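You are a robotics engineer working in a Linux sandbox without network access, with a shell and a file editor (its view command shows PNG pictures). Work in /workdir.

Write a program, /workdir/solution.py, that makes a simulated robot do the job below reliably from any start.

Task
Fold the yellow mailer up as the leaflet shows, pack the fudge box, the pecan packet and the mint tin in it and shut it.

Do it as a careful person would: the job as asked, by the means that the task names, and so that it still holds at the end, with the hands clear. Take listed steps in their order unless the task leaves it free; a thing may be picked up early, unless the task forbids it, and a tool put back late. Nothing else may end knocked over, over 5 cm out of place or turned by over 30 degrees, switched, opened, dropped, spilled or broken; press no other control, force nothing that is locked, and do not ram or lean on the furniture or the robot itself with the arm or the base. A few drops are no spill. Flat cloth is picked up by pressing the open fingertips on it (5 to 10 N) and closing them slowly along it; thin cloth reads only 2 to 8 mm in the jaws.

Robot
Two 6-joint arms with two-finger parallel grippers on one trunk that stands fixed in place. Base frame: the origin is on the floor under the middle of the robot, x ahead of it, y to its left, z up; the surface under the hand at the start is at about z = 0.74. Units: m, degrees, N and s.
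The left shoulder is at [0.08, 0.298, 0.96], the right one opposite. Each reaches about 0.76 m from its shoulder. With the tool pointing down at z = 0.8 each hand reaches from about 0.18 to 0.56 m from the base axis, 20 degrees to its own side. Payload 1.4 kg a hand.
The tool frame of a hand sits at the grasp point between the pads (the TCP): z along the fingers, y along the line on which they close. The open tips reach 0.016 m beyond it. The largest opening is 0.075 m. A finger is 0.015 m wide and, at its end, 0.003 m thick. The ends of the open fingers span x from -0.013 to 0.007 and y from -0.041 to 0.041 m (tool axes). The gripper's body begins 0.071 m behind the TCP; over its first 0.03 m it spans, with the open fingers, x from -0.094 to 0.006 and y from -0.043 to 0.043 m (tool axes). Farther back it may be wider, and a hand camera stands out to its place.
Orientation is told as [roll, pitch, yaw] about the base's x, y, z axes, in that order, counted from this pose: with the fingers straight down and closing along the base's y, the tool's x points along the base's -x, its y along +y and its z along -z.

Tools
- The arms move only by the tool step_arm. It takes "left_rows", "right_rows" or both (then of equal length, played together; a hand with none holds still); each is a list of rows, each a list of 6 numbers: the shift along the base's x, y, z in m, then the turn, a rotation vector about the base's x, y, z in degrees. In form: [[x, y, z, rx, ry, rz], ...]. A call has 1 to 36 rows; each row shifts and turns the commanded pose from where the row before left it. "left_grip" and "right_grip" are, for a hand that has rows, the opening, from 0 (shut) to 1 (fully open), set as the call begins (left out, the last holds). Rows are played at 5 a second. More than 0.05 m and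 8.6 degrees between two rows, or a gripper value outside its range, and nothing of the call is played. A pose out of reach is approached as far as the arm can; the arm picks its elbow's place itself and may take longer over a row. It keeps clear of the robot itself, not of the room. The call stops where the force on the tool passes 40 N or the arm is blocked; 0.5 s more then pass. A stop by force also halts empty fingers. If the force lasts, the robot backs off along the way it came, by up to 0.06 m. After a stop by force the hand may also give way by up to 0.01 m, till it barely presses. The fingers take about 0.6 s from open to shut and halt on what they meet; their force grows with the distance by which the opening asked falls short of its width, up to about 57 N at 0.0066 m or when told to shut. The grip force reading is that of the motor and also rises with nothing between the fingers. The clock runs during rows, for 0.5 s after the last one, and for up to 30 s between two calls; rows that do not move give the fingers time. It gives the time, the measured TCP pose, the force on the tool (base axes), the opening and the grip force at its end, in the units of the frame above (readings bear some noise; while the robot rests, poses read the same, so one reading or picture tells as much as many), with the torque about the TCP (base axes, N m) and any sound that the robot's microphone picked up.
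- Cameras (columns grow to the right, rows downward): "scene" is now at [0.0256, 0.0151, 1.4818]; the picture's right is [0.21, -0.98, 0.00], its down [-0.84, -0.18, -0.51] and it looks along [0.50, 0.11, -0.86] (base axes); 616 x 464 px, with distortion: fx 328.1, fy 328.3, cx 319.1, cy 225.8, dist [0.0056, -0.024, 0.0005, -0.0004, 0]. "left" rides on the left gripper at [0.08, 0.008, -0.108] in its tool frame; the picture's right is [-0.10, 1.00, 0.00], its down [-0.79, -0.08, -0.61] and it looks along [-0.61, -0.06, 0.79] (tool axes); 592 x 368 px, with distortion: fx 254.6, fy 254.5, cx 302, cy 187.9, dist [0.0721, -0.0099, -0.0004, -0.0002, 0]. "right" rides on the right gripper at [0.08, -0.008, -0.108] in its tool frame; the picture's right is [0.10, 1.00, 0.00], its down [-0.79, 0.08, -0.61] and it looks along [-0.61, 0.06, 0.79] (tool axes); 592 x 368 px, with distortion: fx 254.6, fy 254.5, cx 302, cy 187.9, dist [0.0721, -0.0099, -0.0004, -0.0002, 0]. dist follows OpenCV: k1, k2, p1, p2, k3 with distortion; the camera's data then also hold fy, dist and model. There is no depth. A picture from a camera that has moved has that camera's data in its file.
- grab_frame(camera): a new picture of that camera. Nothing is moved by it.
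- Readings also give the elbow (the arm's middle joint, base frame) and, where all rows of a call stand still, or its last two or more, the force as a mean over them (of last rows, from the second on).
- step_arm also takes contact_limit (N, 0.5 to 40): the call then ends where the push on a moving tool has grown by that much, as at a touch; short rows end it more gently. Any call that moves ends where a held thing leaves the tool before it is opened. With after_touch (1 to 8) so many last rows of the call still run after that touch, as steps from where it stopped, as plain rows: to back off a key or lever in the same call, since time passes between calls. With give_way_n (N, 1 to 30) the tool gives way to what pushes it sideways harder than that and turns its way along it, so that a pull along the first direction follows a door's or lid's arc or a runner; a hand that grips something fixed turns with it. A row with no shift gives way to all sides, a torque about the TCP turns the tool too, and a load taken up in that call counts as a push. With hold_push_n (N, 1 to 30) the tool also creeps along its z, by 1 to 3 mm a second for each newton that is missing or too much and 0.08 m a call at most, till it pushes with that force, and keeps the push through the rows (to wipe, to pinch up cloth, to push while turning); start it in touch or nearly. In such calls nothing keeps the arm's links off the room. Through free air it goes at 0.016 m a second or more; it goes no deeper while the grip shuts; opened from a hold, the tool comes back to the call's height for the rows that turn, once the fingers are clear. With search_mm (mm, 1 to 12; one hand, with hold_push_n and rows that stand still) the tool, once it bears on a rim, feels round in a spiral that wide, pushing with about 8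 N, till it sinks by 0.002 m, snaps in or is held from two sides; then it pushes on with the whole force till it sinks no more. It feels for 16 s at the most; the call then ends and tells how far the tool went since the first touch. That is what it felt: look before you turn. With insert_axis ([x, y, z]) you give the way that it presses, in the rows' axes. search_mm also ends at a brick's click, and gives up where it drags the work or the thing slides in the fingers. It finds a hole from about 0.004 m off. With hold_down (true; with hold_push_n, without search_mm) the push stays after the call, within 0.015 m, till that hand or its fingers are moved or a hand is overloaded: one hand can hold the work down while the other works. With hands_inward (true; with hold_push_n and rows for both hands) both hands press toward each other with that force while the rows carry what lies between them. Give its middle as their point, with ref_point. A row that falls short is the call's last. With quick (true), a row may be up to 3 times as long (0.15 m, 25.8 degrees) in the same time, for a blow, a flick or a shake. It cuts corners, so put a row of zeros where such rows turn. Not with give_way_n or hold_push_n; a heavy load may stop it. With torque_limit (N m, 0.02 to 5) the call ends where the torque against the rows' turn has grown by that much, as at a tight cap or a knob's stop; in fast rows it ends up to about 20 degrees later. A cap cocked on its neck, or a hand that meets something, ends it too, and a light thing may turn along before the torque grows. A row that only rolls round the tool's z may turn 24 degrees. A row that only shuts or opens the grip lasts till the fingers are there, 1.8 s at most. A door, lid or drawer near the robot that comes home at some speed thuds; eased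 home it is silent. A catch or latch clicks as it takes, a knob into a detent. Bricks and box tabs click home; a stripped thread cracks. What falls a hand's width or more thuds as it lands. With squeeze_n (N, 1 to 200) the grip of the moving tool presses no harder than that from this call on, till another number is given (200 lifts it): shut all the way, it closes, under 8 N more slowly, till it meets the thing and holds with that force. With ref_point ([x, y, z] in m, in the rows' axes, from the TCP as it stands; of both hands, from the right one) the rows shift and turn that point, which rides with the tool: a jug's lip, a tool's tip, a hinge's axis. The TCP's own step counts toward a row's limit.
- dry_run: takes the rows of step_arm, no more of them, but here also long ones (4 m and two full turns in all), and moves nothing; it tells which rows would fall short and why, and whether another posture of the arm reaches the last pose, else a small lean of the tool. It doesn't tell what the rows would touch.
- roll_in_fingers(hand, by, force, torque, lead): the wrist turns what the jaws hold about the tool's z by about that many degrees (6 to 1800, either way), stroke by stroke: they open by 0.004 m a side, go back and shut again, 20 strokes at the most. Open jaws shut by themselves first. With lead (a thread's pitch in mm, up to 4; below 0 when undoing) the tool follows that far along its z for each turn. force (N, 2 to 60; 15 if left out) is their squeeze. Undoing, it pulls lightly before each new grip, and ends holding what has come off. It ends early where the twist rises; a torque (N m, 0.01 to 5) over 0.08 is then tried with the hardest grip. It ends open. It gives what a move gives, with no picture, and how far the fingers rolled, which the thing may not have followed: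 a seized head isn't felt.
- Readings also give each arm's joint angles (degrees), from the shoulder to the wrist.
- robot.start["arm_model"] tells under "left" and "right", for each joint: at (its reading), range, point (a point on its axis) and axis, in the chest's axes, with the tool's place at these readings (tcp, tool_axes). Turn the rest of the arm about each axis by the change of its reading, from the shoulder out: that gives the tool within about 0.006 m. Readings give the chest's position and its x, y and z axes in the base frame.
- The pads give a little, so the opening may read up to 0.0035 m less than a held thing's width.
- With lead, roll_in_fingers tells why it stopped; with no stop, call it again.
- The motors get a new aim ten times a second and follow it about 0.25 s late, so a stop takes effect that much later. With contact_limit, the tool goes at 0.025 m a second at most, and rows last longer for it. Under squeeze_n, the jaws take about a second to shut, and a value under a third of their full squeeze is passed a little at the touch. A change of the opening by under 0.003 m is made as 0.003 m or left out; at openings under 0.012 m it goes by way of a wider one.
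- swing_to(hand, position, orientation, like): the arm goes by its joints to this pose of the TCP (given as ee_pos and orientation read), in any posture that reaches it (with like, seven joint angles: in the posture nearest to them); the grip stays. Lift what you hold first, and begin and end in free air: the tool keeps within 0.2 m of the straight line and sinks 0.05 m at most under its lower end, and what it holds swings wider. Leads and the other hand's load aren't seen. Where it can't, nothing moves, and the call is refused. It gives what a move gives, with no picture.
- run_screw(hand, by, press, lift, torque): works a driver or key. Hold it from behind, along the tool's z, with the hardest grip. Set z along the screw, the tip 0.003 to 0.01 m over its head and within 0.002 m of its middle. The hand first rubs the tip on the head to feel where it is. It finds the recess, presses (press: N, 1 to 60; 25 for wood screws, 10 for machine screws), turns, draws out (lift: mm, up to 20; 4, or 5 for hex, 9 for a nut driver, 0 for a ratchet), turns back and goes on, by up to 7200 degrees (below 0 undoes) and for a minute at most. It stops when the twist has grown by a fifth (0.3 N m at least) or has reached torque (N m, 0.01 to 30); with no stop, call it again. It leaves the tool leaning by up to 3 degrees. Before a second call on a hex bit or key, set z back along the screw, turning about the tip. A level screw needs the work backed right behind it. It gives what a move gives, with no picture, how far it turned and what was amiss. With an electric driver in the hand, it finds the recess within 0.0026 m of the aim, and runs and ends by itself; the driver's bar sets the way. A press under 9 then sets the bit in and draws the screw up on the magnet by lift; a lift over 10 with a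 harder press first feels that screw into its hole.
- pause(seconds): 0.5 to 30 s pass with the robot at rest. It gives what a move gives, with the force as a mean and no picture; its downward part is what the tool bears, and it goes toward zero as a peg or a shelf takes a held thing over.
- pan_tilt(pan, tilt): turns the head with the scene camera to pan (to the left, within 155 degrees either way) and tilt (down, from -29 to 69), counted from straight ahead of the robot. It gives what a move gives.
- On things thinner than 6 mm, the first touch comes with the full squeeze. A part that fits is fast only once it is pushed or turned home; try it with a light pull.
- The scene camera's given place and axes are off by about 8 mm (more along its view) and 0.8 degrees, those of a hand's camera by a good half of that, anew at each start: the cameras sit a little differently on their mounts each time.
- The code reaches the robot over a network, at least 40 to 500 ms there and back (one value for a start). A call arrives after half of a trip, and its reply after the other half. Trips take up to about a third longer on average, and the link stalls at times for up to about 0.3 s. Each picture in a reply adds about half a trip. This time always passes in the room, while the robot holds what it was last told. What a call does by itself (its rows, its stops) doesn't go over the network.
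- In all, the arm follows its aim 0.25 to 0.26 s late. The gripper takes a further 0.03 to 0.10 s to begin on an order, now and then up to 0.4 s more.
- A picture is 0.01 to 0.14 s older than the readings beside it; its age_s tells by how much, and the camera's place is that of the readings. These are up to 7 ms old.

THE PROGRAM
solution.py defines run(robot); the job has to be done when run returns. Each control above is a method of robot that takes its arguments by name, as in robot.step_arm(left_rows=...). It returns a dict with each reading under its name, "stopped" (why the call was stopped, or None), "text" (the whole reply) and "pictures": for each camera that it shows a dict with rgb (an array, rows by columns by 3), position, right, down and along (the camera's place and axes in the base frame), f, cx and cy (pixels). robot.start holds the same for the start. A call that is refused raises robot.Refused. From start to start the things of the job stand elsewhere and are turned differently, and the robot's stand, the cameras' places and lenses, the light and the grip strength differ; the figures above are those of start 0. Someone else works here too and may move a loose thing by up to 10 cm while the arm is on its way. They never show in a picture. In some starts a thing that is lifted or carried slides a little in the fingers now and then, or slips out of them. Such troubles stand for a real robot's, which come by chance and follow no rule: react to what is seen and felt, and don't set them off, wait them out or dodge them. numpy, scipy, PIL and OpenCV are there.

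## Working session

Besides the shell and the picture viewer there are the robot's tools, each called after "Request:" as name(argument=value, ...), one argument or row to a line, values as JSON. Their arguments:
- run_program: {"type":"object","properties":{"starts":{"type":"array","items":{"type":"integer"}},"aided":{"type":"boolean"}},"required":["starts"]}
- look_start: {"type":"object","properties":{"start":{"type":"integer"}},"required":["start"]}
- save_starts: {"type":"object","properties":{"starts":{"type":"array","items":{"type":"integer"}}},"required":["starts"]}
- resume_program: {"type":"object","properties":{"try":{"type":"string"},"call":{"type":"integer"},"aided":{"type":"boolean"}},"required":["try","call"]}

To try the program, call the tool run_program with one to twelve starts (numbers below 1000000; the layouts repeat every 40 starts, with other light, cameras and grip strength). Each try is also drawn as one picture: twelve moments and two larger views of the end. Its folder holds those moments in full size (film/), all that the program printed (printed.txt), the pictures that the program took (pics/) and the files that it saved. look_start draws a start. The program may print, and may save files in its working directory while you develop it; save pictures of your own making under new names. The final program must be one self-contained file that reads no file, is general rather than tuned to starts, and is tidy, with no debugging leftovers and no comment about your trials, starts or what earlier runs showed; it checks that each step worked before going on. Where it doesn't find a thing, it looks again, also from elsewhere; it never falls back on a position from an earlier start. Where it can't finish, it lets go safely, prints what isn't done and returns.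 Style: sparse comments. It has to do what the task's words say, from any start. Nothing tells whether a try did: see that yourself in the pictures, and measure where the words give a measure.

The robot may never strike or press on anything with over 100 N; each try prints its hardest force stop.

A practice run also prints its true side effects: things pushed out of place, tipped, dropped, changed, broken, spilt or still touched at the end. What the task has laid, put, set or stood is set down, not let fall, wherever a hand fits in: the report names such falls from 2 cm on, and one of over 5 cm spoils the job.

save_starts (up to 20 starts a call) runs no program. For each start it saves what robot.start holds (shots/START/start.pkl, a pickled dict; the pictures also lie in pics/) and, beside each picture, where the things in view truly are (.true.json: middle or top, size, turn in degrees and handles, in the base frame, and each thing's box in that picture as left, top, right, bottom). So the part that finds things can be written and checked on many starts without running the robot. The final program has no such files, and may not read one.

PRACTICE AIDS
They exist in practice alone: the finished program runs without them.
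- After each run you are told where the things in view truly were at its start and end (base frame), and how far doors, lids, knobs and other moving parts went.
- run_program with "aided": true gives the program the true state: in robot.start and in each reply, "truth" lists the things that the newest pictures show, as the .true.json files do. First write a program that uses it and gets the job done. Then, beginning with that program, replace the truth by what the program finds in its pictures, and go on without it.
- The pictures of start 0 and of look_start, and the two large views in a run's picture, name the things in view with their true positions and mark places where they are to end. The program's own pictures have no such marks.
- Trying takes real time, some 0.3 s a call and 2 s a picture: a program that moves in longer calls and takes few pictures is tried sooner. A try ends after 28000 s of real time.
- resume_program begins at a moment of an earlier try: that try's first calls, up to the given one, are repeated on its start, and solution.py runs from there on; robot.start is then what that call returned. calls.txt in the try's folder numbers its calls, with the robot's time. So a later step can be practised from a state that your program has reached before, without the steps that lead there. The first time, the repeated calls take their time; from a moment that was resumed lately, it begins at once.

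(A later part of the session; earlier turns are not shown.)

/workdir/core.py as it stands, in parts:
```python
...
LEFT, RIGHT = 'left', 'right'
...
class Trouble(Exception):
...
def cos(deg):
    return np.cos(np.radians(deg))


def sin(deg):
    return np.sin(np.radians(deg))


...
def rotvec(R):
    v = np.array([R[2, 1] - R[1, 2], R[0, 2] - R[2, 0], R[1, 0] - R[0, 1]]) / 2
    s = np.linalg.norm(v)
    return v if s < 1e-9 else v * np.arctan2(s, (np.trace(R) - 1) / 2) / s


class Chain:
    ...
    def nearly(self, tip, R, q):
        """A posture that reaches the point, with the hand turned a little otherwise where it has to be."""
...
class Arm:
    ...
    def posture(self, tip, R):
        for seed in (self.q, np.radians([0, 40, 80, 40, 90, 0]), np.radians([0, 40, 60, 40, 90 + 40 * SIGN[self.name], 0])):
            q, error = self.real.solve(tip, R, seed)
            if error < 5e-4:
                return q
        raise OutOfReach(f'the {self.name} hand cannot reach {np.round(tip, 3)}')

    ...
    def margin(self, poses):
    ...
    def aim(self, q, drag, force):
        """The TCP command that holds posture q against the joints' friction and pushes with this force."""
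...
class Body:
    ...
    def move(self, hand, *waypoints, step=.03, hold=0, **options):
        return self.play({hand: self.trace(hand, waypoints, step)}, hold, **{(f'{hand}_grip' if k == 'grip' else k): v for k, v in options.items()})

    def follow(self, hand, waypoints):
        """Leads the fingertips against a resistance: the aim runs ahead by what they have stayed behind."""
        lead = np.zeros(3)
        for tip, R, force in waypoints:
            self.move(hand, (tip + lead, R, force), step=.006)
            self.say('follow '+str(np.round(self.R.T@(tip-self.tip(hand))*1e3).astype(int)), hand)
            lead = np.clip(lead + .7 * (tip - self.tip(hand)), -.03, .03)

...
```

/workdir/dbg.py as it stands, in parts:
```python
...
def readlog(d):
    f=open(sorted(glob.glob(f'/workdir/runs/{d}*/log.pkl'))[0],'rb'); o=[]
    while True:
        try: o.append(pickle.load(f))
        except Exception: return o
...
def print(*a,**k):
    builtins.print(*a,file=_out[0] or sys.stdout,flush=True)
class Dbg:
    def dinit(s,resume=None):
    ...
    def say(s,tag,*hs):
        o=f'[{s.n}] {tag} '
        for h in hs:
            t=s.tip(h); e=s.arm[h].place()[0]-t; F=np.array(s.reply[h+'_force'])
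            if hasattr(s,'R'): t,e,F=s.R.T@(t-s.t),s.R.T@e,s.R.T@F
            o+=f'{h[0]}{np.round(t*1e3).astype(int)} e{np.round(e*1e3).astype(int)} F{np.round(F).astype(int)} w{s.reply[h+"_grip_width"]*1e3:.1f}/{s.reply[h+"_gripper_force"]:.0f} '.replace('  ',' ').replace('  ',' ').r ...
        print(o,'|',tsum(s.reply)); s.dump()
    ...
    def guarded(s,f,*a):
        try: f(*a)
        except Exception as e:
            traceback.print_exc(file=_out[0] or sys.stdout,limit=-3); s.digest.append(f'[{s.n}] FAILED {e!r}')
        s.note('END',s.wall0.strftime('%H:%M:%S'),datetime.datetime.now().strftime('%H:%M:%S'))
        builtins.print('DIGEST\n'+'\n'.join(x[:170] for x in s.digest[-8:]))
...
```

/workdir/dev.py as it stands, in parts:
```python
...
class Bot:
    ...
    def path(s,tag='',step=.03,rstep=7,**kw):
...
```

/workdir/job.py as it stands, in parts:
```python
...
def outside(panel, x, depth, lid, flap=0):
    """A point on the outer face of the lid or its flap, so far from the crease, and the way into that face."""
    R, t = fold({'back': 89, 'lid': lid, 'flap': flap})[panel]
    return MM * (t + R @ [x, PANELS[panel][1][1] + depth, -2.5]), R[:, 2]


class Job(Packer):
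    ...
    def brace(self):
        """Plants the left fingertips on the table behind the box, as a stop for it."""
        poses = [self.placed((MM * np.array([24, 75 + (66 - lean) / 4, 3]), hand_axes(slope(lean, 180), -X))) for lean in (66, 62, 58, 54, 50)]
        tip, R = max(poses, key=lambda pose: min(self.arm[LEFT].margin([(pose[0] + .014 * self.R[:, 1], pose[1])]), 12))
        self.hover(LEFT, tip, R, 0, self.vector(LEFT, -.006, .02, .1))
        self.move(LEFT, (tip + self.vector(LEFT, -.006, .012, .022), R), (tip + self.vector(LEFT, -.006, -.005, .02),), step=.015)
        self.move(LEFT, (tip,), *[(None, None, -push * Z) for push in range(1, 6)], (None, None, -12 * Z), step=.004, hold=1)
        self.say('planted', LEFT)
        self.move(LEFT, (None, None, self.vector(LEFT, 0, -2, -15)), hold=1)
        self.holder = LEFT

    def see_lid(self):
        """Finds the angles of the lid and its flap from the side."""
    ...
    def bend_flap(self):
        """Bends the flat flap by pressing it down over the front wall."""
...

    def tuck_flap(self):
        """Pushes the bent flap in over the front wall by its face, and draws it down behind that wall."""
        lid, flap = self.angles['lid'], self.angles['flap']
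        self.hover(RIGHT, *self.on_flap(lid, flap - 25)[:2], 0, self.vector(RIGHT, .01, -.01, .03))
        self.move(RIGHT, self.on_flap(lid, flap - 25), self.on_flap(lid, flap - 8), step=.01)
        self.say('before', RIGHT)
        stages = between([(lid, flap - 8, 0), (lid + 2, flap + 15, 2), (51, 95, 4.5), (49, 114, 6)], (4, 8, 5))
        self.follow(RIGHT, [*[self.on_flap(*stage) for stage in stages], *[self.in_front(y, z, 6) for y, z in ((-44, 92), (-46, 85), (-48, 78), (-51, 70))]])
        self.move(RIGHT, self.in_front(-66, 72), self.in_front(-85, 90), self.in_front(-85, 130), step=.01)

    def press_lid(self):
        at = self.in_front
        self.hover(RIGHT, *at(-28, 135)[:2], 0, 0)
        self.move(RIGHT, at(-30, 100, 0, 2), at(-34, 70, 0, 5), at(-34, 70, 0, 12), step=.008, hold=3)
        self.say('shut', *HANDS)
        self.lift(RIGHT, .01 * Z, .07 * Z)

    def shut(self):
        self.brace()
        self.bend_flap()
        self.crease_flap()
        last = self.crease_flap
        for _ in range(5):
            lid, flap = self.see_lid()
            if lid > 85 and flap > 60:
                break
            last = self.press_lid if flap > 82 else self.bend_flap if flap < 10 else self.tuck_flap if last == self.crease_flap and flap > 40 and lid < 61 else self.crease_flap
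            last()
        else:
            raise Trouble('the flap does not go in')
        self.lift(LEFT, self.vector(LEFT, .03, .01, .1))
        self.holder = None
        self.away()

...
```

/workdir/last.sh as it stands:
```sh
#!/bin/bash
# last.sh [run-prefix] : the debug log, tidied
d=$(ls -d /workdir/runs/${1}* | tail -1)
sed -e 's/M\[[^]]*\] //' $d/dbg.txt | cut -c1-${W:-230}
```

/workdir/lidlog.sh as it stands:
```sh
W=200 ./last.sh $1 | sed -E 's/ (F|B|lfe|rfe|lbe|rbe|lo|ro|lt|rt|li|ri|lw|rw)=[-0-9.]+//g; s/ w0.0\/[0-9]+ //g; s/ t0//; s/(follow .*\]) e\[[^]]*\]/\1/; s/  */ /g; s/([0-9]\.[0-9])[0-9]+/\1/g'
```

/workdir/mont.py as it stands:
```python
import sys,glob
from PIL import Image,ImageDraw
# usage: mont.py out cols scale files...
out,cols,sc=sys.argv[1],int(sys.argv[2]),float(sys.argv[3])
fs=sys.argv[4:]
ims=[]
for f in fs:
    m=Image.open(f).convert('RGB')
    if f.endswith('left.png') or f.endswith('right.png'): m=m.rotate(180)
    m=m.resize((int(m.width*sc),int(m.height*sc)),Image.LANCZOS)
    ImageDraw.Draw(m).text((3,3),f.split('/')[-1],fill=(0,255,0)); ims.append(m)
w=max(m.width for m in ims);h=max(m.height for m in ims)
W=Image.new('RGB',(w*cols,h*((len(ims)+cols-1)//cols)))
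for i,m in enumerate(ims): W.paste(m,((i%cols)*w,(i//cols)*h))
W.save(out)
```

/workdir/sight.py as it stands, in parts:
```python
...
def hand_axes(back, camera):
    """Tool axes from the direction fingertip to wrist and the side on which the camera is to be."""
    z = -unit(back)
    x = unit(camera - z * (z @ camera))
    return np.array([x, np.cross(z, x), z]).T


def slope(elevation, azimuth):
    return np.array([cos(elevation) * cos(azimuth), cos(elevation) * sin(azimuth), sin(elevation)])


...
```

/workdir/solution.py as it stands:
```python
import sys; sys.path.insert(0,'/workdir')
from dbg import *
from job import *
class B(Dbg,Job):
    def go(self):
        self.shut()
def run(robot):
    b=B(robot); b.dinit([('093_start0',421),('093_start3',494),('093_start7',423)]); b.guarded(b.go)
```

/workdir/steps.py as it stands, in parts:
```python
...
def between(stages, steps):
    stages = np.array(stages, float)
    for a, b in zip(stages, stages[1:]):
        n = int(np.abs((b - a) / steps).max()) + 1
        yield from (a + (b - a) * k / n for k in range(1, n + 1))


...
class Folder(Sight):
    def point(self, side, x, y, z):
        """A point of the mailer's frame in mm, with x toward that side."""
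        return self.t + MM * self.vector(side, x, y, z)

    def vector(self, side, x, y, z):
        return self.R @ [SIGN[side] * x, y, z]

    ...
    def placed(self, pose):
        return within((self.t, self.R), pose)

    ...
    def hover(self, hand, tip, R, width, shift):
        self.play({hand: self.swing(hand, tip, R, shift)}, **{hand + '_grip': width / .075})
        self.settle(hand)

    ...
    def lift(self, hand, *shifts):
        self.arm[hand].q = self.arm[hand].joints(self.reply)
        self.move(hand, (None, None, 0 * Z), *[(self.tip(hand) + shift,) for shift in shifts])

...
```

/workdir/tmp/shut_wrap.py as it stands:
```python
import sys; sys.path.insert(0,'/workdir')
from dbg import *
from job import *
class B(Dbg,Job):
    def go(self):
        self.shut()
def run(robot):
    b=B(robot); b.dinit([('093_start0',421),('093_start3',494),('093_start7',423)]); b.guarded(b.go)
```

```bash
cd /workdir && ./lidlog.sh 093_start7 | tail -48 | cut -c1-170; ls runs | tail -12; ls runs/097*/ runs/097*/film | head -60
```

```text
[351] 712s STEP pack fudge box 2.7
[352] item fudge box 2.4 [0.3 0.3] 160 err[ 0. -0.] 0 tilt 0
[356] item fudge box 2.0 [0.3 0.3] 160 err[-2. -2.] 0 tilt 0
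[358] grip l[-381 -90 8] e[2 -2 2] F[0 0 0] w47.7/15 | y-91 
[360] see q0.9 err(1.8,0.2,0.0) moved 0/-0 | y-91 
[363] over l[-2 2 84] e[2 5 4] F[-1 -2 0] w47.7/14 | y-91 
[365] set l[-1 3 11] e[1 3 -1] F[0 -2 6] w47.7/15 | y-91 
[368] 744s STEP pack pecan packet 20.7
[369] item pecan packet 2.1 [0.5 0.3] 160 err[-0. 1.] 0 tilt 0
[373] item pecan packet 1.9 [0.5 0.3] 160 err[-1. 1.] 0 tilt 0
[375] grip l[-364 71 10] e[1 -2 -1] F[0 -2 0] w49.2/14 | y-91 
[377] see q0.9 err(1.9,0.4,0.1) moved 0/0 | y-91 
[380] over l[-1 8 87] e[1 -1 1] F[-2 -2 0] w49.2/14 | y-91 
[382] set l[-2 5 31] e[2 2 -2] F[-1 -1 4] w49.2/14 | y-91 
[385] 773s STEP pack mint tin 37.7
[386] item mint tin 1.9 [ 0.5 -0.4] 20 err[0. 1.] 1 tilt 0
[390] item mint tin 2.1 [ 0.5 -0.4 ] 200 err[ 0. -3.] 1 tilt 0
[392] grip r[415 61 13] e[-1 -2 -3] F[0 0 0] w43.3/14 | y-91 
[394] see q0.9 err(1.7,0.4,0.0) moved 0/-0 | y-91 
[397] over r[3 4 85] e[-3 3 2] F[1 -1 -1] w43.3/15 | y-91 
[399] set r[-1 7 52] e[1 0 -6] F[0 -2 7] w43.3/14 | y-91 
[402] 803s STEP fold_wings
[403] see q0.9 err(1.7,0.5,0.0) moved 0/-0 | y-91 
[405] see q0.9 err(1.7,0.4,0.0) moved 0/0 | y-91 
[409] pinched l[-120 55 133] e[0 1 0] F[-1 1 3] w2.2/52 r[120 56 131] e[0 0 3] F[1 1 3] w2.2/52 | y-91 L=-1 
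[410] folded l[-106 24 134] e[2 1 0] F[0 3 3] w1.9/52 r[103 25 133] e[1 1 1] F[1 2 1] w2.2/52 | y-91 L=-2 
[411] folded l[-70 15 133] e[0 3 4] F[-2 2 0] w20.4/0 r[78 17 132] e[2 1 2] F[4 -2 2] w2.2/52 | y-91 L=-1 
[412] folded l[-69 -30 76] e[-1 10 18] F[-1 1 0] w20.0/0 r[77 -19 92] e[3 1 0] F[1 0 3] w2.2/51 | y-89 
[417] on l[-23 12 123] e[3 -5 1] F[0 3 2]r[82 -20 91] e[-2 2 1] F[0 0 2] w2.2/52 | y-91 L=40 
[420] down l[-23 -13 73] e[3 -6 -1] F[-2 1 9] | y-91 L=88 
[423] see q0.9 err(0.9,0.1,0.2) moved 0/0 | y-91 
[423] wings | y-91 
[423] 854s STEP shut
[426] planted l[19 89 3] e[5 1 0] F[1 2 17] | y-91 L=61 
[429] bent l[19 89 3] e[5 1 0] F[-1 2 17]r[13 -79 47] e[-8 1 2] F[2 -5 7] | y-91 L=86 T=50 
[432] before r[-4 -128 84] e[-3 3 4] F[2 -1 1] | y-91 L=64 T=23 
[433] edge l[19 83 2] e[5 3 1] F[-1 2 18]r[-4 -112 77] e[-3 10 7] F[2 -6 2] | y-91 L=63 T=34 
[434] edge l[19 83 2] e[5 3 1] F[0 2 20]r[-3 -99 60] e[-4 9 8] F[1 -6 1] | y-91 L=58 T=64 
[435] edge l[19 83 2] e[5 3 1] F[1 3 18]r[-4 -73 57] e[-3 -3 0] F[2 -4 2] | y-91 L=50 T=95 
[436] edge l[18 83 2] e[6 3 1] F[0 4 18]r[-4 -61 62] e[-3 -7 -6] F[3 -10 7] | y-91 L=44 T=105 
[438] face l[19 83 2] e[5 3 1] F[-2 2 18]r[-7 -64 95] e[0 6 5] F[-1 -3 1] | y-91 L=55 T=87 
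[439] face l[19 83 2] e[5 3 1] F[0 2 17]r[-7 -47 95] e[0 5 2] F[2 -7 1] | y-90 L=55 T=112 
[440] face l[18 83 2] e[6 3 1] F[-1 3 18]r[-7 -53 85] e[0 8 0] F[3 -8 7] | y-90 L=60 T=107 
[441] face l[19 83 2] e[5 3 1] F[-1 2 19]r[-7 -63 62] e[0 14 8] F[1 -7 4] | y-90 L=74 T=102 
[442] back r[-7 -29 130] e[0 1 0] F[1 -2 0] | y-90 L=74 T=102 
[443] shut l[18 83 2] e[6 3 1] F[-1 2 18]r[-3 -43 67] e[-4 9 3] F[5 -5 21] | y-90 L=92 T=88 
[447] see q0.9 err(0.8,-0.1,-0.3) moved 4/0 | y-90 
[450] 922s END 02:10:23 02:28:33
089_start0
090_start0
091_start0
092_start0
093_start0
093_start3
093_start4
093_start7
094_start0
095_start3
096_start0
097_start0
runs/097_start0/:
backdrop.pkl
calls.txt
dbg.txt
film
film.png
log.pkl
p451_right.pkl
p471_right.pkl
p493_right.pkl
p511_right.pkl
p533_right.pkl
pics
printed.txt
solution.py

runs/097_start0/film:
00_803s.png
01_803s.png
02_803s.png
03_846s.png
04_846s.png
05_893s.png
06_893s.png
07_943s.png
08_943s.png
09_993s.png
10_993s.png
11_1004s.png
```

```bash
cd /workdir && cat > tmp/v1.py <<'E'
import sys; sys.path.insert(0,'/workdir')
from dbg import *
from job import *
class R: pass
for run,n in (('093_start0',421),('093_start3',494),('093_start7',423)):
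    e=[e for e in readlog(run) if e['n']<=n][-1]['d']
    b=Job.__new__(Job); b.__dict__.update(e)
    print(run,b.t,b.yaw())
    for cam in (1,-1):
        for lean in (-10,0,15,25,35):
            poses=[]
            for y,z,th in ((-66,150,21),(-45,85,21),(-52,72,0)):
                back=np.array([sin(lean),-sin(th)*cos(lean),cos(th)*cos(lean)])
                poses.append((b.point(RIGHT,10,y+27*cos(th),z+27*sin(th)),hand_axes(b.R@back,b.R@(cam*X))))
            print(cam,lean,round(b.arm[RIGHT].margin(poses),1),end=' | ')
        print()
w,th=54,21
for L,T in ((46,47),(50,70),(52,90),(53,105),(55,116),(58,117),(62,113),(65,109)):
    def c(a):
        P=outside('flap',0,a,L,T)[0]/MM; B=P+w*np.array([0,cos(th),sin(th)]); Q,n=outside('lid',0,50,L); return -(B-Q/MM)@n,P,B
    a=40-c(40)[0]/(c(41)[0]-c(40)[0]); print(L,T,round(a,1),c(min(a,45))[1].round(),c(min(a,45))[2].round(),(outside('flap',0,58,L,T)[0]/MM).round())
E
python3 tmp/v1.py
```

```text
093_start0 [0.4488 0.0045 0.74  ] -87.63065709553031
1 -10 -1
1 0 15.3
1 15 33.3
1 25 43.7
1 35 53.7

-1 -10 -1
-1 0 -1
-1 15 0.0
-1 25 3.1
-1 35 5.3

093_start3 [ 0.4444 -0.0007  0.74  ] -88.04782304287613
1 -10 7.9
1 0 23.4
1 15 40.7
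1 25 50.9
1 35 58.4

-1 -10 -1
-1 0 -1
-1 15 -1
-1 25 0.8
-1 35 3.1

093_start7 [ 0.4497 -0.0041  0.74  ] -90.45069414218129
1 -10 3.8
1 0 21.1
1 15 39.4
1 25 50.2
1 35 57.7

-1 -10 -1
-1 0 -1
-1 15 -1
-1 25 3.0
-1 35 5.3

46 47 66.4 [  0. -64. 141.] [  0. -14. 161.] [  0. -77. 141.]
50 70 49.0 [  0. -64. 115.] [  0. -14. 135.] [  0. -76. 109.]
52 90 44.3 [  0. -56.  99.] [  0.  -6. 119.] [  0. -65.  89.]
53 105 44.7 [  0. -47.  91.] [  0.   3. 110.] [  0. -52.  78.]
55 116 46.4 [  0. -40.  84.] [  0.  11. 103.] [  0. -42.  71.]
58 117 45.0 [  0. -40.  79.] [ 0. 11. 98.] [  0. -41.  66.]
62 113 41.2 [  0. -43.  76.] [ 0.  7. 96.] [  0. -45.  60.]
65 109 38.3 [  0. -46.  75.] [ 0.  4. 94.] [  0. -49.  55.]
```

```bash
cd /workdir && python3 - <<'E'
import re
s=open('job.py').read()
a=s.index('    def tuck_flap(self):'); b=s.index('    def press_lid(self):')
s=s[:a]+'''    def astride(self, y, z, push=0, roll=21):
        """Open jaws over the flap's crease, placed by the fingertip that is in front."""
        across = np.array([0, cos(roll), sin(roll)])
        R = hand_axes(self.R @ (np.cross(X, across) * cos(18) + X * sin(18)), self.R @ X)
        return self.point(RIGHT, *([8, y, z + 2] + 27 * across)), R, self.vector(RIGHT, 0, push, -push / 2)

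    def tuck_flap(self):
        """One finger pushes the bent flap in over the front wall while the other brings the lid down."""
        def on_face(lid, flap, push=0):
            return self.astride(*outside('flap', 0, 44, lid, flap)[0][1:] / MM, push)
        lid, flap = self.angles['lid'], self.angles['flap']
        self.hover(RIGHT, *on_face(lid, flap - 25)[:2], .054, self.vector(RIGHT, .01, -.01, .03))
        self.move(RIGHT, on_face(lid, flap - 25), on_face(lid, flap - 8), step=.01)
        self.say('before', RIGHT)
        stages = between([(lid, flap - 8, 0), (lid + 2, flap + 15, 1), (52, 92, 3), (54, 116, 3.5)], (4, 10, 5))
        inside = (-39, 81, 3.5), (-41, 77, 3.5), (-45, 75, 3), (-49, 74, 2, 14), (-52, 74, 1, 7), (-54, 74, 0, 0)
        self.follow(RIGHT, [*[on_face(*stage) for stage in stages], *[self.astride(*stage) for stage in inside]])
        self.lift(RIGHT, self.vector(RIGHT, 0, -.008, .015), self.vector(RIGHT, .02, -.02, .09))

'''+s[b:]
a=s.index('    def shut(self):'); b=s.index("        else:\n            raise Trouble('the flap does not go in')")
s=s[:a]+'''    def shut(self):
        self.brace()
        self.bend_flap()
        for _ in range(8):
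            lid, flap = self.see_lid()
            if lid > 87 and flap > 75:
                break
            step = self.press_lid if flap > 82 else self.bend_flap if flap < 10 else self.tuck_flap if flap > 40 and lid < 61 else self.crease_flap
            step()
'''+s[b:]
s=s.replace("[24, 75 + (66 - lean) / 4, 3]","[24, 83 + (66 - lean) / 4, 3]")
open('job.py','w').write(s)
E
sed -i 's/for _ in range(8):\n            lid/XX/' job.py; cp tmp/shut_wrap.py solution.py; sed -i "s/for _ in range(8):/for _ in range(5):/" job.py; grep -n "range(5)" job.py
```

```text
156:        for _ in range(5):
```

Request:
resume_program(
  try="093_start0",
  call=421,
  aided=true,
)

```text
start 0: the program ran to its end; ended at 874 s after 38 calls; force stops 0; side effects: care box flap is still touched; care box lid is still touched; picture: runs/098_start0/film.png
truly, at the start (base frame, m): yellow mailer middle [0.4, 0.108, 0.741], turned -89.0 degrees; fudge box middle [0.301, 0.407, 0.749], turned -158.0 degrees; yellow mailer inside top [0.404, 0.108, 0.743], turned -89.0 degrees; pecan packet middle [0.553, 0.327, 0.748], turned -106.0 degrees; mint tin middle [0.438, -0.321, 0.748], turned 178.0 degrees; yellow mailer right front ear middle [0.317, -0.007, 0.741], turned to -0.0 degrees (shut 90.0, open 0.0); yellow mailer left front ear middle [0.313, 0.22, 0.741], turned to -0.0 degrees (shut 90.0, open 0.0); yellow mailer right outer wall middle [0.402, -0.018, 0.741], turned to -0.0 degrees (shut 90.0, open 0.0); yellow mailer front wall middle [0.314, 0.106, 0.741], turned to 0.0 degrees (shut 90.0, open 0.0); yellow mailer right wall top middle [0.403, -0.054, 0.741], turned to 0.0 degrees (shut 90.0, open 0.0); yellow mailer left wall top middle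 [0.398, 0.27, 0.741], turned to 0.0 degrees (shut 90.0, open 0.0); yellow mailer right inner wall middle [0.403, -0.089, 0.741], turned to 0.0 degrees (shut 90.0, open 0.0); yellow mailer left inner wall middle [0.397, 0.305, 0.741], turned to 0.0 degrees (shut 90.0, open 0.0); yellow mailer left outer wall middle [0.398, 0.234, 0.741], turned to -0.0 degrees (shut 90.0, open 0.0); yellow mailer left back ear middle [0.483, 0.223, 0.741], turned to 0.0 degrees (shut 90.0, open 0.0); yellow mailer right back ear middle [0.487, -0.004, 0.741], turned to 0.0 degrees (shut 90.0, open 0.0)
truly, at the end (base frame, m): yellow mailer middle [0.441, -0.007, 0.741], turned -86.0 degrees; fudge box middle [0.44, -0.007, 0.752], turned -177.0 degrees; pecan packet middle [0.437, -0.007, 0.769], turned 4.0 degrees; mint tin middle [0.442, -0.005, 0.786], turned -175.0 degrees; yellow mailer tuck flap middle [0.404, -0.009, 0.89], turned to 58.6 degrees (shut 90.0, open 0.0); yellow mailer back wall middle [0.494, -0.003, 0.774], turned to 91.0 degrees (shut 90.0, open 0.0); yellow mailer lid middle [0.463, -0.005, 0.849], turned to 34.6 degrees (shut 90.0, open 0.0); yellow mailer right lid wing middle [0.45, -0.089, 0.835], turned to 87.4 degrees (shut 90.0, open 0.0); yellow mailer right inner wall middle [0.447, -0.093, 0.776], turned to 99.4 degrees (shut 90.0, open 0.0); yellow mailer right outer wall middle [0.447, -0.1, 0.774], turned to 89.6 degrees (shut 90.0, open 0.0); yellow mailer right wall top middle [0.447, -0.097, 0.807], turned to 79.9 degrees (shut 90.0, open 0.0); yellow mailer left lid wing middle [0.438, 0.076, 0.835], turned to 87.3 degrees (shut 90.0, open 0.0); yellow mailer left inner wall middle [0.435, 0.079, 0.776], turned to 98.0 degrees (shut 90.0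, open 0.0); yellow mailer left outer wall middle [0.435, 0.087, 0.774], turned to 89.6 degrees (shut 90.0, open 0.0); yellow mailer front wall middle [0.388, -0.01, 0.774], turned to 90.6 degrees (shut 90.0, open 0.0); yellow mailer left wall top middle [0.435, 0.083, 0.807], turned to 81.3 degrees (shut 90.0, open 0.0)
truly, parts that move: yellow mailer right front ear turns from 90 (shut) to 0 (open) degrees: -0 at the start, -0 to -0 on the way, -0 at the end; yellow mailer left front ear turns from 90 (shut) to 0 (open) degrees: -0 at the start, -0 to -0 on the way, -0 at the end; yellow mailer right outer wall turns from 90 (shut) to 0 (open) degrees: -0 at the start, -0 to 89.7 on the way, 89.6 at the end; yellow mailer front wall turns from 90 (shut) to 0 (open) degrees: 0 at the start, 0 to 91.2 on the way, 90.6 at the end; yellow mailer right wall top turns from 90 (shut) to 0 (open) degrees: 0 at the start, 0 to 79.9 on the way, 79.9 at the end; yellow mailer left wall top turns from 90 (shut) to 0 (open) degrees: 0 at the start, 0 to 81.3 on the way, 81.3 at the end; yellow mailer right inner wall turns from 90 (shut) to 0 (open) degrees: 0 at the start, 0 to 99.4 on the way, 99.4 at the end; yellow mailer left inner wall turns from 90 (shut) to 0 (open) degrees: 0 at the start, 0 to 98 on the way, 98 at the end
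DIGEST
[459] FAILED Trouble('a move fell short')
[459] 874s END 03:28:04 03:29:30 | M[0.441, -0.007, 0.741] y-86 t0 F=91 B=91 lo=89.6 lt=81.3 li=98.0 ro=89.6 rt=79.9 ri=99.4 L=35 lw=87 rw=87 T=59
```

```bash
cd /workdir && ./lidlog.sh 098 | cut -c1-220 | head -60
```

```text
resumed ('093_start0', 421)
[425] planted l[25 85 8] e[-1 0 -5] F[2 1 16] | y-89 L=61 
[429] bent l[25 81 6] e[-1 4 -3] F[0 1 19]r[-6 -81 45] e[-6 2 2] F[6 -7 8] | y-89 L=86 T=47 
[433] 835s lid 78.9 18.1 [ 1.2 -2.4 0. ] 2.5
[433] looked | y-87 L=77 T=21 
[436] before r[-10 -115 55] e[-2 2 5] F[0 -1 2] | y-87 L=76 T=21 
[437] follow [-1 1 3] r[-11 -112 56] F[1 -3 2] | y-87 L=76 T=22 
[438] follow [-1 2 2] r[-11 -111 55] F[1 -6 1] | y-87 L=76 T=23 
[439] follow [-1 2 2] r[-11 -107 59] F[0 -7 -1] | y-86 L=72 T=34 
[440] follow [-1 -2 -2] r[-11 -98 66] F[1 -8 0] | y-86 t2 L=67 T=45 
[441] follow [-1 -2 -1] r[-11 -93 65] F[1 -8 0] | y-86 t3 L=67 T=50 
[442] follow [-1 -2 -1] r[-11 -87 65] F[1 -8 1] | y-86 t5 L=67 T=56 
[443] follow [ 0 -6 -4] r[-12 -78 68] F[1 -6 1] | y-86 t5 L=61 T=68 
[444] follow [ 0 -2 -2] r[-12 -76 66] F[2 -7 0] | y-86 t5 L=61 T=72 
[445] follow [ 0 -3 -1] r[-12 -70 68] F[1 -6 0] | y-86 t5 L=57 T=78 
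[446] follow [ 1 -7 -3] r[-13 -62 73] F[1 -4 0] | y-86 t4 L=52 T=86 
[447] follow [ 1 -2 -1] r[-13 -62 73] F[-1 -4 -2] | y-86 t3 L=51 T=88 
[448] follow [ 1 -3 -4] r[-13 -55 77] F[-1 -5 2] | y-86 L=41 T=99 
[449] follow [ 2 -3 -3] r[-14 -48 76] F[0 -4 0] | y-86 L=39 T=105 
[453] 866s lid 34.7 54.4 [ 0.6 -0.5 0. ] 3.3
[453] looked | y-86 L=33 T=54 
[456] before r[9 -23 175] e[-1 2 0] F[0 2 1] w53.8/0 | y-86 L=33 T=54 
[457] follow [-1 -1 -1] r[9 -22 169] F[-1 2 1] w53.8/0 | y-86 L=34 T=55 
[458] follow [ 0 -1 -3] r[8 -23 164] F[0 0 2] w53.8/0 | y-86 L=34 T=59 
 <459> right hand out of reach, approached as far as the arm can: row 1 (row 1: the arm would meet the other arm; short by 0.0 m and 0.0 degrees)
Traceback (most recent call last):
 File "/workdir/core.py", line 212, in follow
 self.move(hand, (tip + lead, R, force), step=.006)
 ~~~~~~~~~^^^^^^^^^^^^^^^^^^^^^^^^^^^^^^^^^^^^^^^^^
 File "/workdir/core.py", line 206, in move
 return self.play({hand: self.trace(hand, waypoints, step)}, hold, **{(f'{hand}_grip' if k == 'grip' else k): v for k, v in options.items()})
 ~~~~~~~~~^^^^^^^^^^^^^^^^^^^^^^^^^^^^^^^^^^^^^^^^^^^^^^^^^^^^^^^^^^^^^^^^^^^^^^^^^^^^^^^^^^^^^^^^^^^^^^^^^^^^^^^^^^^^^^^^^^^^^^^^^^^^
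 File "/workdir/core.py", line 269, in play
 raise Trouble('a move fell short')
core.Trouble: a move fell short
[459] 874s END 03:28:04 03:29:30
```

```bash
cd /workdir && ls runs/098*/film; python3 mont.py tmp/m.png 1 1 runs/098_start0/film/11_*.png
```

```text
00_803s.png
01_803s.png
02_803s.png
03_803s.png
04_803s.png
05_803s.png
06_846s.png
07_846s.png
08_846s.png
09_846s.png
10_874s.png
11_874s.png
```

View /workdir/tmp/m.png

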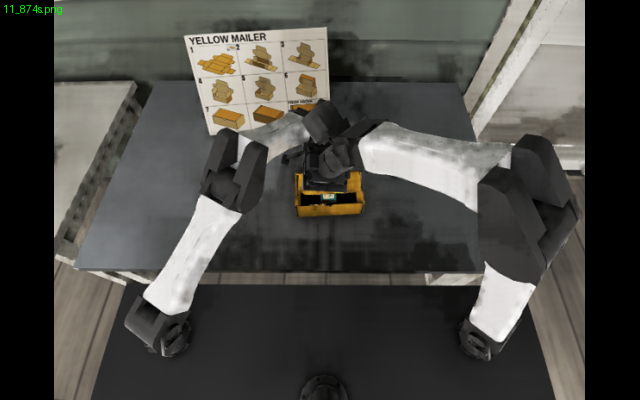

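```bash
cd /workdir && cat > solution.py <<'E'
import sys; sys.path.insert(0,'/workdir')
from dbg import *
from job import *
class B(Dbg,Job):
    def rows(self,hand,poses):
        arm=self.arm[hand]; last=arm.command; out=[]
        for tip,R in poses:
            q=arm.real.nearly(tip,R,arm.posture(tip,R)); c=arm.aim(q,np.zeros(6),np.zeros(6))
            out.append(np.r_[c[0]-last[0],np.degrees(rotvec(c[1]@last[1].T))].tolist()); last=c
        return out
    def go(self):
        for lean,az in ((66,180),(58,180),(50,180),(44,180),(50,195),(44,195)):
            L=self.placed((MM*np.array([24,85,3]),hand_axes(slope(lean,az),-X)))
            m=self.arm[LEFT].margin([L]); print('left',lean,az,round(m,1))
            if m<0: continue
            self.hover(LEFT,L[0]+self.vector(LEFT,0,.025,.008),L[1],0,.08*Z); self.move(LEFT,(L[0]+self.vector(LEFT,0,.025,.008),))
            for rl,x in ((18,8),(30,25),(40,25)):
                o=''
                for y,z,roll in ((-30,170,21),(-64,120,21),(-40,80,21),(-50,74,10),(-54,74,0)):
                    across=np.array([0,cos(roll),sin(roll)]); R=hand_axes(self.R@(np.cross(X,across)*cos(rl)+X*sin(rl)),self.R@X)
                    tip=self.point(RIGHT,*([x,y+25,z+10]+27*across))
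                    r=self.robot.dry_run(right_rows=self.rows(RIGHT,[(tip+self.vector(RIGHT,.1,-.05,.05),R),(tip,R)]))
                    k=re.findall(r'row (\d+): ([^;]*); short by ([0-9.]+)',r['text']); o+=f' {[(a,b[-9:],c) for a,b,c in k]}'
                print('  right',rl,o)
            self.lift(LEFT,.1*Z)
def run(robot):
    b=B(robot); b.dinit([('093_start0',421),('093_start3',494),('093_start7',423)]); b.guarded(b.go)
E
```

```text
(no output)
```

Request:
resume_program(
  try="093_start0",
  call=421,
)

```text
start 0: the program ran to its end; ended at 803 s after 0 calls; force stops 0; side effects: none; picture: runs/099_start0/film.png
truly, at the start (base frame, m): yellow mailer middle [0.4, 0.108, 0.741], turned -89.0 degrees; fudge box middle [0.301, 0.407, 0.749], turned -158.0 degrees; yellow mailer inside top [0.404, 0.108, 0.743], turned -89.0 degrees; pecan packet middle [0.553, 0.327, 0.748], turned -106.0 degrees; mint tin middle [0.438, -0.321, 0.748], turned 178.0 degrees; yellow mailer right front ear middle [0.317, -0.007, 0.741], turned to -0.0 degrees (shut 90.0, open 0.0); yellow mailer left front ear middle [0.313, 0.22, 0.741], turned to -0.0 degrees (shut 90.0, open 0.0); yellow mailer right outer wall middle [0.402, -0.018, 0.741], turned to -0.0 degrees (shut 90.0, open 0.0); yellow mailer front wall middle [0.314, 0.106, 0.741], turned to 0.0 degrees (shut 90.0, open 0.0); yellow mailer right wall top middle [0.403, -0.054, 0.741], turned to 0.0 degrees (shut 90.0, open 0.0); yellow mailer left wall top middle [0.398, 0.27, 0.741], turned to 0.0 degrees (shut 90.0, open 0.0); yellow mailer right inner wall middle [0.403, -0.089, 0.741], turned to 0.0 degrees (shut 90.0, open 0.0); yellow mailer left inner wall middle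 [0.397, 0.305, 0.741], turned to 0.0 degrees (shut 90.0, open 0.0); yellow mailer left outer wall middle [0.398, 0.234, 0.741], turned to -0.0 degrees (shut 90.0, open 0.0); yellow mailer left back ear middle [0.483, 0.223, 0.741], turned to 0.0 degrees (shut 90.0, open 0.0); yellow mailer right back ear middle [0.487, -0.004, 0.741], turned to 0.0 degrees (shut 90.0, open 0.0)
truly, at the end (base frame, m): yellow mailer middle [0.439, -0.007, 0.741], turned -89.0 degrees; pecan packet middle [0.435, -0.006, 0.769], turned 1.0 degrees; mint tin middle [0.44, -0.004, 0.786], turned -178.0 degrees
truly, parts that move: yellow mailer right front ear turns from 90 (shut) to 0 (open) degrees: -0 at the start, -0 to -0 on the way, -0 at the end; yellow mailer left front ear turns from 90 (shut) to 0 (open) degrees: -0 at the start, -0 to -0 on the way, -0 at the end; yellow mailer right outer wall turns from 90 (shut) to 0 (open) degrees: -0 at the start, -0 to -0 on the way, -0 at the end; yellow mailer front wall turns from 90 (shut) to 0 (open) degrees: 0 at the start, 0 to 0 on the way, 0 at the end; yellow mailer right wall top turns from 90 (shut) to 0 (open) degrees: 0 at the start, 0 to 0 on the way, 0 at the end; yellow mailer left wall top turns from 90 (shut) to 0 (open) degrees: 0 at the start, 0 to 0 on the way, 0 at the end; yellow mailer right inner wall turns from 90 (shut) to 0 (open) degrees: 0 at the start, 0 to 0 on the way, 0 at the end; yellow mailer left inner wall turns from 90 (shut) to 0 (open) degrees: 0 at the start, 0 to 0 on the way, 0 at the end
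DIGEST
[421] FAILED OutOfReach('the left hand cannot reach [ 0.56  -0.015  0.751]')
[421] 803s END 03:31:02 03:31:03 | M[0.439, -0.007, 0.741] y-89 t0
```

```bash
cd /workdir && cat runs/099*/dbg.txt | cut -c1-200
```

```text
resumed ('093_start0', 421)
left 66 180 3.1
Traceback (most recent call last):
  File "/workdir/steps.py", line 75, in hover
    self.play({hand: self.swing(hand, tip, R, shift)}, **{hand + '_grip': width / .075})
                     ~~~~~~~~~~^^^^^^^^^^^^^^^^^^^^^
  File "/workdir/core.py", line 219, in swing
    goal = arm.real.nearly(tip + shift, R, arm.posture(tip, R))
                                           ~~~~~~~~~~~^^^^^^^^
  File "/workdir/core.py", line 141, in posture
    raise OutOfReach(f'the {self.name} hand cannot reach {np.round(tip, 3)}')
core.OutOfReach: the left hand cannot reach [ 0.56  -0.015  0.751]
[421] 803s END 03:31:02 03:31:03
```

```bash
cd /workdir && cat > tmp/v2.py <<'E'
import sys; sys.path.insert(0,'/workdir')
from dbg import *
from job import *
for run,n in (('093_start0',421),('093_start3',494),('093_start7',423)):
    e=[e for e in readlog(run) if e['n']<=n][-1]['d']
    b=Job.__new__(Job); b.__dict__.update(e)
    print(run,b.t,b.yaw())
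    for az in (170,180,190):
        print(az,[ (lean,round(b.arm[LEFT].margin([b.placed((MM*np.array([24,97,3]),hand_axes(slope(lean,az),-X)))]))) for lean in (66,58,50,44,38)])
E
python3 tmp/v2.py
cat > solution.py <<'E'
import sys; sys.path.insert(0,'/workdir')
from dbg import *
from job import *
class B(Dbg,Job):
    def rows(self,hand,poses):
        arm=self.arm[hand]; last=arm.command; out=[]
        for tip,R in poses:
            q=arm.real.nearly(tip,R,arm.posture(tip,R)); c=arm.aim(q,np.zeros(6),np.zeros(6))
            out.append(np.r_[c[0]-last[0],np.degrees(rotvec(c[1]@last[1].T))].tolist()); last=c
        return out
    def go(self):
        for lean,az in ((66,180),(58,180),(50,180),(44,180)):
            L=self.placed((MM*np.array([24,85,3]),hand_axes(slope(lean,az),-X)))
            m=self.arm[LEFT].margin([L]); print('left',lean,az,round(m,1))
            if m<0: continue
            for rl,x in ((18,8),(30,25),(40,25)):
                o=''
                for y,z,roll in ((-30,170,21),(-64,120,21),(-40,80,21),(-50,74,10),(-54,74,0)):
                    across=np.array([0,cos(roll),sin(roll)]); R=hand_axes(self.R@(np.cross(X,across)*cos(rl)+X*sin(rl)),self.R@X)
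                    tip=self.point(RIGHT,*([x,y,z]+27*across))
                    r=self.robot.dry_run(right_rows=self.rows(RIGHT,[(tip+self.vector(RIGHT,.1,-.05,.05),R),(tip,R)]),left_rows=self.rows(LEFT,[L,L]))
                    k=re.findall(r'row (\d+): ([^;]*); short by ([0-9.]+)',r['text']); o+=f' {[(a,b[-9:],c) for a,b,c in k]}'
                print('  right',rl,o)
        print(r['text'][:400])
def run(robot):
    b=B(robot); b.dinit([('093_start0',421),('093_start3',494),('093_start7',423)]); b.guarded(b.go)
E
```

```text
093_start0 [0.4488 0.0045 0.74  ] -87.63065709553031
170 [(66, -1), (58, -1), (50, -1), (44, 2), (38, 10)]
180 [(66, -1), (58, 15), (50, 29), (44, 36), (38, 39)]
190 [(66, 11), (58, 32), (50, 34), (44, 36), (38, 37)]
093_start3 [ 0.4444 -0.0007  0.74  ] -88.04782304287613
170 [(66, -1), (58, -1), (50, -1), (44, 2), (38, 10)]
180 [(66, -1), (58, 15), (50, 29), (44, 36), (38, 41)]
190 [(66, 11), (58, 32), (50, 36), (44, 38), (38, 39)]
093_start7 [ 0.4497 -0.0041  0.74  ] -90.45069414218129
170 [(66, -1), (58, -1), (50, -1), (44, -1), (38, -1)]
180 [(66, -1), (58, -1), (50, 20), (44, 29), (38, 35)]
190 [(66, -10), (58, 25), (50, 34), (44, 36), (38, 37)]
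```

Request:
resume_program(
  try="093_start0",
  call=421,
)

```text
start 0: the program ran to its end; ended at 812 s after 60 calls; force stops 0; side effects: none; picture: runs/100_start0/film.png
truly, at the start (base frame, m): yellow mailer middle [0.4, 0.108, 0.741], turned -89.0 degrees; fudge box middle [0.301, 0.407, 0.749], turned -158.0 degrees; yellow mailer inside top [0.404, 0.108, 0.743], turned -89.0 degrees; pecan packet middle [0.553, 0.327, 0.748], turned -106.0 degrees; mint tin middle [0.438, -0.321, 0.748], turned 178.0 degrees; yellow mailer right front ear middle [0.317, -0.007, 0.741], turned to -0.0 degrees (shut 90.0, open 0.0); yellow mailer left front ear middle [0.313, 0.22, 0.741], turned to -0.0 degrees (shut 90.0, open 0.0); yellow mailer right outer wall middle [0.402, -0.018, 0.741], turned to -0.0 degrees (shut 90.0, open 0.0); yellow mailer front wall middle [0.314, 0.106, 0.741], turned to 0.0 degrees (shut 90.0, open 0.0); yellow mailer right wall top middle [0.403, -0.054, 0.741], turned to 0.0 degrees (shut 90.0, open 0.0); yellow mailer left wall top middle [0.398, 0.27, 0.741], turned to 0.0 degrees (shut 90.0, open 0.0); yellow mailer right inner wall middle [0.403, -0.089, 0.741], turned to 0.0 degrees (shut 90.0, open 0.0); yellow mailer left inner wall middle [0.397, 0.305, 0.741], turned to 0.0 degrees (shut 90.0, open 0.0); yellow mailer left outer wall middle [0.398, 0.234, 0.741], turned to -0.0 degrees (shut 90.0, open 0.0); yellow mailer left back ear middle [0.483, 0.223, 0.741], turned to 0.0 degrees (shut 90.0, open 0.0); yellow mailer right back ear middle [0.487, -0.004, 0.741], turned to 0.0 degrees (shut 90.0, open 0.0)
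truly, at the end (base frame, m): pecan packet middle [0.435, -0.006, 0.769], turned 1.0 degrees; mint tin middle [0.44, -0.004, 0.786], turned -178.0 degrees
truly, parts that move: yellow mailer right front ear turns from 90 (shut) to 0 (open) degrees: -0 at the start, -0 to -0 on the way, -0 at the end; yellow mailer left front ear turns from 90 (shut) to 0 (open) degrees: -0 at the start, -0 to -0 on the way, -0 at the end; yellow mailer right outer wall turns from 90 (shut) to 0 (open) degrees: -0 at the start, -0 to -0 on the way, -0 at the end; yellow mailer front wall turns from 90 (shut) to 0 (open) degrees: 0 at the start, 0 to 0 on the way, 0 at the end; yellow mailer right wall top turns from 90 (shut) to 0 (open) degrees: 0 at the start, 0 to 0 on the way, 0 at the end; yellow mailer left wall top turns from 90 (shut) to 0 (open) degrees: 0 at the start, 0 to 0 on the way, 0 at the end; yellow mailer right inner wall turns from 90 (shut) to 0 (open) degrees: 0 at the start, 0 to 0 on the way, 0 at the end; yellow mailer left inner wall turns from 90 (shut) to 0 (open) degrees: 0 at the start, 0 to 0 on the way, 0 at the end
DIGEST
[421] 803s END 03:32:00 03:32:16 | M[0.439, -0.007, 0.741] y-89 t0
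```

```bash
cd /workdir && cat runs/100*/dbg.txt | cut -c1-200
```

```text
resumed ('093_start0', 421)
left 66 180 3.1
  right 18  [('2', 'other arm', '0.031')] [] [('2', 'other arm', '0.02')] [('2', 'other arm', '0.043')] [('2', 'other arm', '0.067')]
  right 30  [] [] [] [('2', 'other arm', '0.004')] [('2', 'other arm', '0.02')]
  right 40  [] [] [] [] []
left 58 180 24.1
  right 18  [('2', 'other arm', '0.014')] [] [('2', 'other arm', '0.005')] [('2', 'other arm', '0.027')] [('2', 'other arm', '0.046')]
  right 30  [] [] [] [] []
  right 40  [] [] [] [] []
left 50 180 35.1
  right 18  [] [] [] [('2', 'other arm', '0.006')] [('2', 'other arm', '0.023')]
  right 30  [] [] [] [] []
  right 40  [] [] [] [] []
left 44 180 36.7
  right 18  [] [] [] [] []
  right 30  [] [] [] [] []
  right 40  [] [] [] [] []
every row is in reach
[421] 803s END 03:32:00 03:32:16
```

```bash
cd /workdir && python3 - <<'E'
s=open('job.py').read()
a=s.index("        poses = [self.placed((MM * np.array([24, 83"); b=s.index("        self.hover(LEFT, tip, R, 0, self.vector(LEFT, -.006, .02, .1))")
s=s[:a]+"        tip, R = self.placed((MM * np.array([30, 87, 3]), hand_axes(slope(50, 182), -X)))\n"+s[b:]
s=s.replace("np.cross(X, across) * cos(18) + X * sin(18)","np.cross(X, across) * cos(32) + X * sin(32)").replace("[8, y, z + 2] + 27 * across","[16, y - 1.5, z + 4] + 27 * across")
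open('job.py','w').write(s)
E
cp tmp/shut_wrap.py solution.py
```

```text
(no output)
```

Request:
resume_program(
  try="093_start0",
  call=421,
  aided=true,
)

```text
start 0: the program ran to its end; ended at 936 s after 56 calls; force stops 0; side effects: care box back is still touched; picture: runs/101_start0/film.png
truly, at the start (base frame, m): yellow mailer middle [0.4, 0.108, 0.741], turned -89.0 degrees; fudge box middle [0.301, 0.407, 0.749], turned -158.0 degrees; yellow mailer inside top [0.404, 0.108, 0.743], turned -89.0 degrees; pecan packet middle [0.553, 0.327, 0.748], turned -106.0 degrees; mint tin middle [0.438, -0.321, 0.748], turned 178.0 degrees; yellow mailer right front ear middle [0.317, -0.007, 0.741], turned to -0.0 degrees (shut 90.0, open 0.0); yellow mailer left front ear middle [0.313, 0.22, 0.741], turned to -0.0 degrees (shut 90.0, open 0.0); yellow mailer right outer wall middle [0.402, -0.018, 0.741], turned to -0.0 degrees (shut 90.0, open 0.0); yellow mailer front wall middle [0.314, 0.106, 0.741], turned to 0.0 degrees (shut 90.0, open 0.0); yellow mailer right wall top middle [0.403, -0.054, 0.741], turned to 0.0 degrees (shut 90.0, open 0.0); yellow mailer left wall top middle [0.398, 0.27, 0.741], turned to 0.0 degrees (shut 90.0, open 0.0); yellow mailer right inner wall middle [0.403, -0.089, 0.741], turned to 0.0 degrees (shut 90.0, open 0.0); yellow mailer left inner wall middle [0.397, 0.305, 0.741], turned to 0.0 degrees (shut 90.0, open 0.0); yellow mailer left outer wall middle [0.398, 0.234, 0.741], turned to -0.0 degrees (shut 90.0, open 0.0); yellow mailer left back ear middle [0.483, 0.223, 0.741], turned to 0.0 degrees (shut 90.0, open 0.0); yellow mailer right back ear middle [0.487, -0.004, 0.741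], turned to 0.0 degrees (shut 90.0, open 0.0)
truly, at the end (base frame, m): yellow mailer middle [0.444, 0.059, 0.741], turned -98.0 degrees; fudge box middle [0.445, 0.057, 0.752], turned 172.0 degrees; yellow mailer inside top [0.448, 0.059, 0.743], turned -98.0 degrees; pecan packet middle [0.443, 0.058, 0.769], turned -8.0 degrees; mint tin middle [0.451, 0.059, 0.786], turned 175.0 degrees; yellow mailer back wall middle [0.497, 0.051, 0.774], turned to 90.5 degrees (shut 90.0, open 0.0); yellow mailer right inner wall middle [0.431, -0.026, 0.776], turned to 99.3 degrees (shut 90.0, open 0.0); yellow mailer right outer wall middle [0.43, -0.033, 0.774], turned to 89.6 degrees (shut 90.0, open 0.0); yellow mailer right wall top middle [0.431, -0.03, 0.807], turned to 79.9 degrees (shut 90.0, open 0.0); yellow mailer right lid wing middle [0.442, -0.026, 0.845], turned to 83.6 degrees (shut 90.0, open 0.0); yellow mailer front wall middle [0.391, 0.067, 0.774], turned to 90.6 degrees (shut 90.0, open 0.0); yellow mailer lid middle [0.476, 0.055, 0.854], turned to 23.8 degrees (shut 90.0, open 0.0); yellow mailer tuck flap middle [0.427, 0.062, 0.91], turned to 49.5 degrees (shut 90.0, open 0.0); yellow mailer left inner wall middle [0.457, 0.145, 0.776], turned to 98.0 degrees (shut 90.0, open 0.0); yellow mailer left outer wall middle [0.458, 0.152, 0.774], turned to 89.6 degrees (shut 90.0, open 0.0); yellow mailer left wall top middle [0.458, 0.149, 0.807], turned to 81.3 degrees (shut 90.0, open 0.0)
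truly, parts that move: yellow mailer right front ear turns from 90 (shut) to 0 (open) degrees: -0 at the start, -0 to 89.5 on the way, 89.5 at the end; yellow mailer left front ear turns from 90 (shut) to 0 (open) degrees: -0 at the start, -0 to -0 on the way, -0 at the end; yellow mailer right outer wall turns from 90 (shut) to 0 (open) degrees: -0 at the start, -0 to 90.4 on the way, 89.6 at the end; yellow mailer front wall turns from 90 (shut) to 0 (open) degrees: 0 at the start, 0 to 91.3 on the way, 90.6 at the end; yellow mailer right wall top turns from 90 (shut) to 0 (open) degrees: 0 at the start, 0 to 79.9 on the way, 79.9 at the end; yellow mailer left wall top turns from 90 (shut) to 0 (open) degrees: 0 at the start, 0 to 81.3 on the way, 81.3 at the end; yellow mailer right inner wall turns from 90 (shut) to 0 (open) degrees: 0 at the start, 0 to 99.4 on the way, 99.3 at the end; yellow mailer left inner wall turns from 90 (shut) to 0 (open) degrees: 0 at the start, 0 to 98 on the way, 98 at the end
DIGEST
[477] FAILED Trouble('the flap does not go in')
[477] 935s END 03:33:09 03:35:59 | M[0.444, 0.059, 0.741] y-98 t0 F=91 B=90 lo=89.6 lt=81.3 li=98.0 ro=89.6 rt=79.9 ri=99.3 L=24 rw=84 T=50
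```

```bash
cd /workdir && ./lidlog.sh 101 | cut -c1-160 | head -70
```

```text
resumed ('093_start0', 421)
[425] planted l[30 90 8] e[0 -3 -5] F[-1 -1 14] | y-88 L=61 
[429] bent l[32 87 6] e[-2 0 -3] F[0 4 17]r[-7 -81 47] e[-5 2 1] F[6 -9 9] | y-89 L=86 T=49 
[433] 836s lid 83.9 -17.1 [23.7 26.8 0. ] -3.8
[433] looked | y-32 L=44 T=21 
[436] bent l[32 60 7] e[-2 0 -4] F[-1 2 17]r[2 -90 29] e[-14 11 18] F[1 -7 4] | y-75 L=68 T=94 
[440] 854s lid 80.9 -8.1 [-16.6 -0.2 0. ] 3.8
[440] looked | y-61 L=53 T=48 
[443] bent l[24 67 6] e[6 -6 -3] F[-2 5 17]r[-5 -93 48] e[-7 14 -1] F[13 -16 17] | y-65 L=85 T=63 
[447] 873s lid 81.1 -6.1 [32.8 11.8 0. ] -1.5
[447] looked | y-20 L=42 T=47 
[450] bent l[24 55 6] e[6 -6 -3] F[-2 4 16]r[-1 -98 33] e[-11 19 14] F[5 -17 11] | y-81 L=72 T=92 
[454] 892s lid 62.5 47.3 [-22.0 -39.0 0. ] 8.7
[454] looked | y-81 L=60 T=51 
[457] before r[-10 -101 75] e[-2 0 1] F[1 -1 2] | y-81 L=60 T=51 
[458] follow [-1 -4 -2] r[-11 -94 76] F[1 -2 1] | y-81 L=60 T=51 
[459] follow [ 0 -6 -3] r[-12 -91 76] F[0 -1 1] | y-81 L=59 T=54 
[460] follow [ 0 -9 -6] r[-12 -85 74] F[0 -1 0] | y-81 L=58 T=60 
[461] follow [ 0 -12 -7] r[-12 -81 71] F[0 -2 2] | y-80 L=57 T=65 
[462] follow [ 0 -8 -6] r[-12 -80 70] F[1 -1 1] | y-80 L=56 T=67 
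[463] follow [-1 -4 -2] r[-11 -79 66] F[0 -1 1] | y-80 L=56 T=67 
[464] follow [-1 -1 1] r[-11 -77 63] F[2 -3 1] | y-80 L=56 T=69 
[465] follow [0 0 3] r[-12 -73 64] F[1 -3 -2] | y-80 L=54 T=74 
[466] follow [0 2 1] r[-12 -70 68] F[0 -3 -1] | y-80 L=51 T=77 
[467] follow [0 2 0] r[-12 -66 72] F[0 -3 -1] | y-80 L=48 T=82 
[468] follow [ 1 1 -1] r[-13 -59 73] F[0 -4 1] | y-80 L=45 T=89 
[469] follow [-1 2 1] r[-11 -53 72] F[1 -4 0] | y-78 L=44 T=94 
[473] 922s lid 61.8 -9.5 [-29.1 18.0 0. ] -2.2
[473] looked | y-78 L=37 T=52 
[476] bent l[24 76 6] e[6 -6 -3] F[-2 2 18]r[0 -87 38] e[-12 7 9] F[6 -10 8] | y-99 L=24 T=50 
Traceback (most recent call last):
 File "/workdir/dbg.py", line 75, in guarded
 try: f(*a)
 ~^^^^
 File "solution.py", line 6, in go
 self.shut()
 ~~~~~~~~~^^
 File "/workdir/job.py", line 162, in shut
 raise Trouble('the flap does not go in')
core.Trouble: the flap does not go in
[477] 935s END 03:33:09 03:35:59
```

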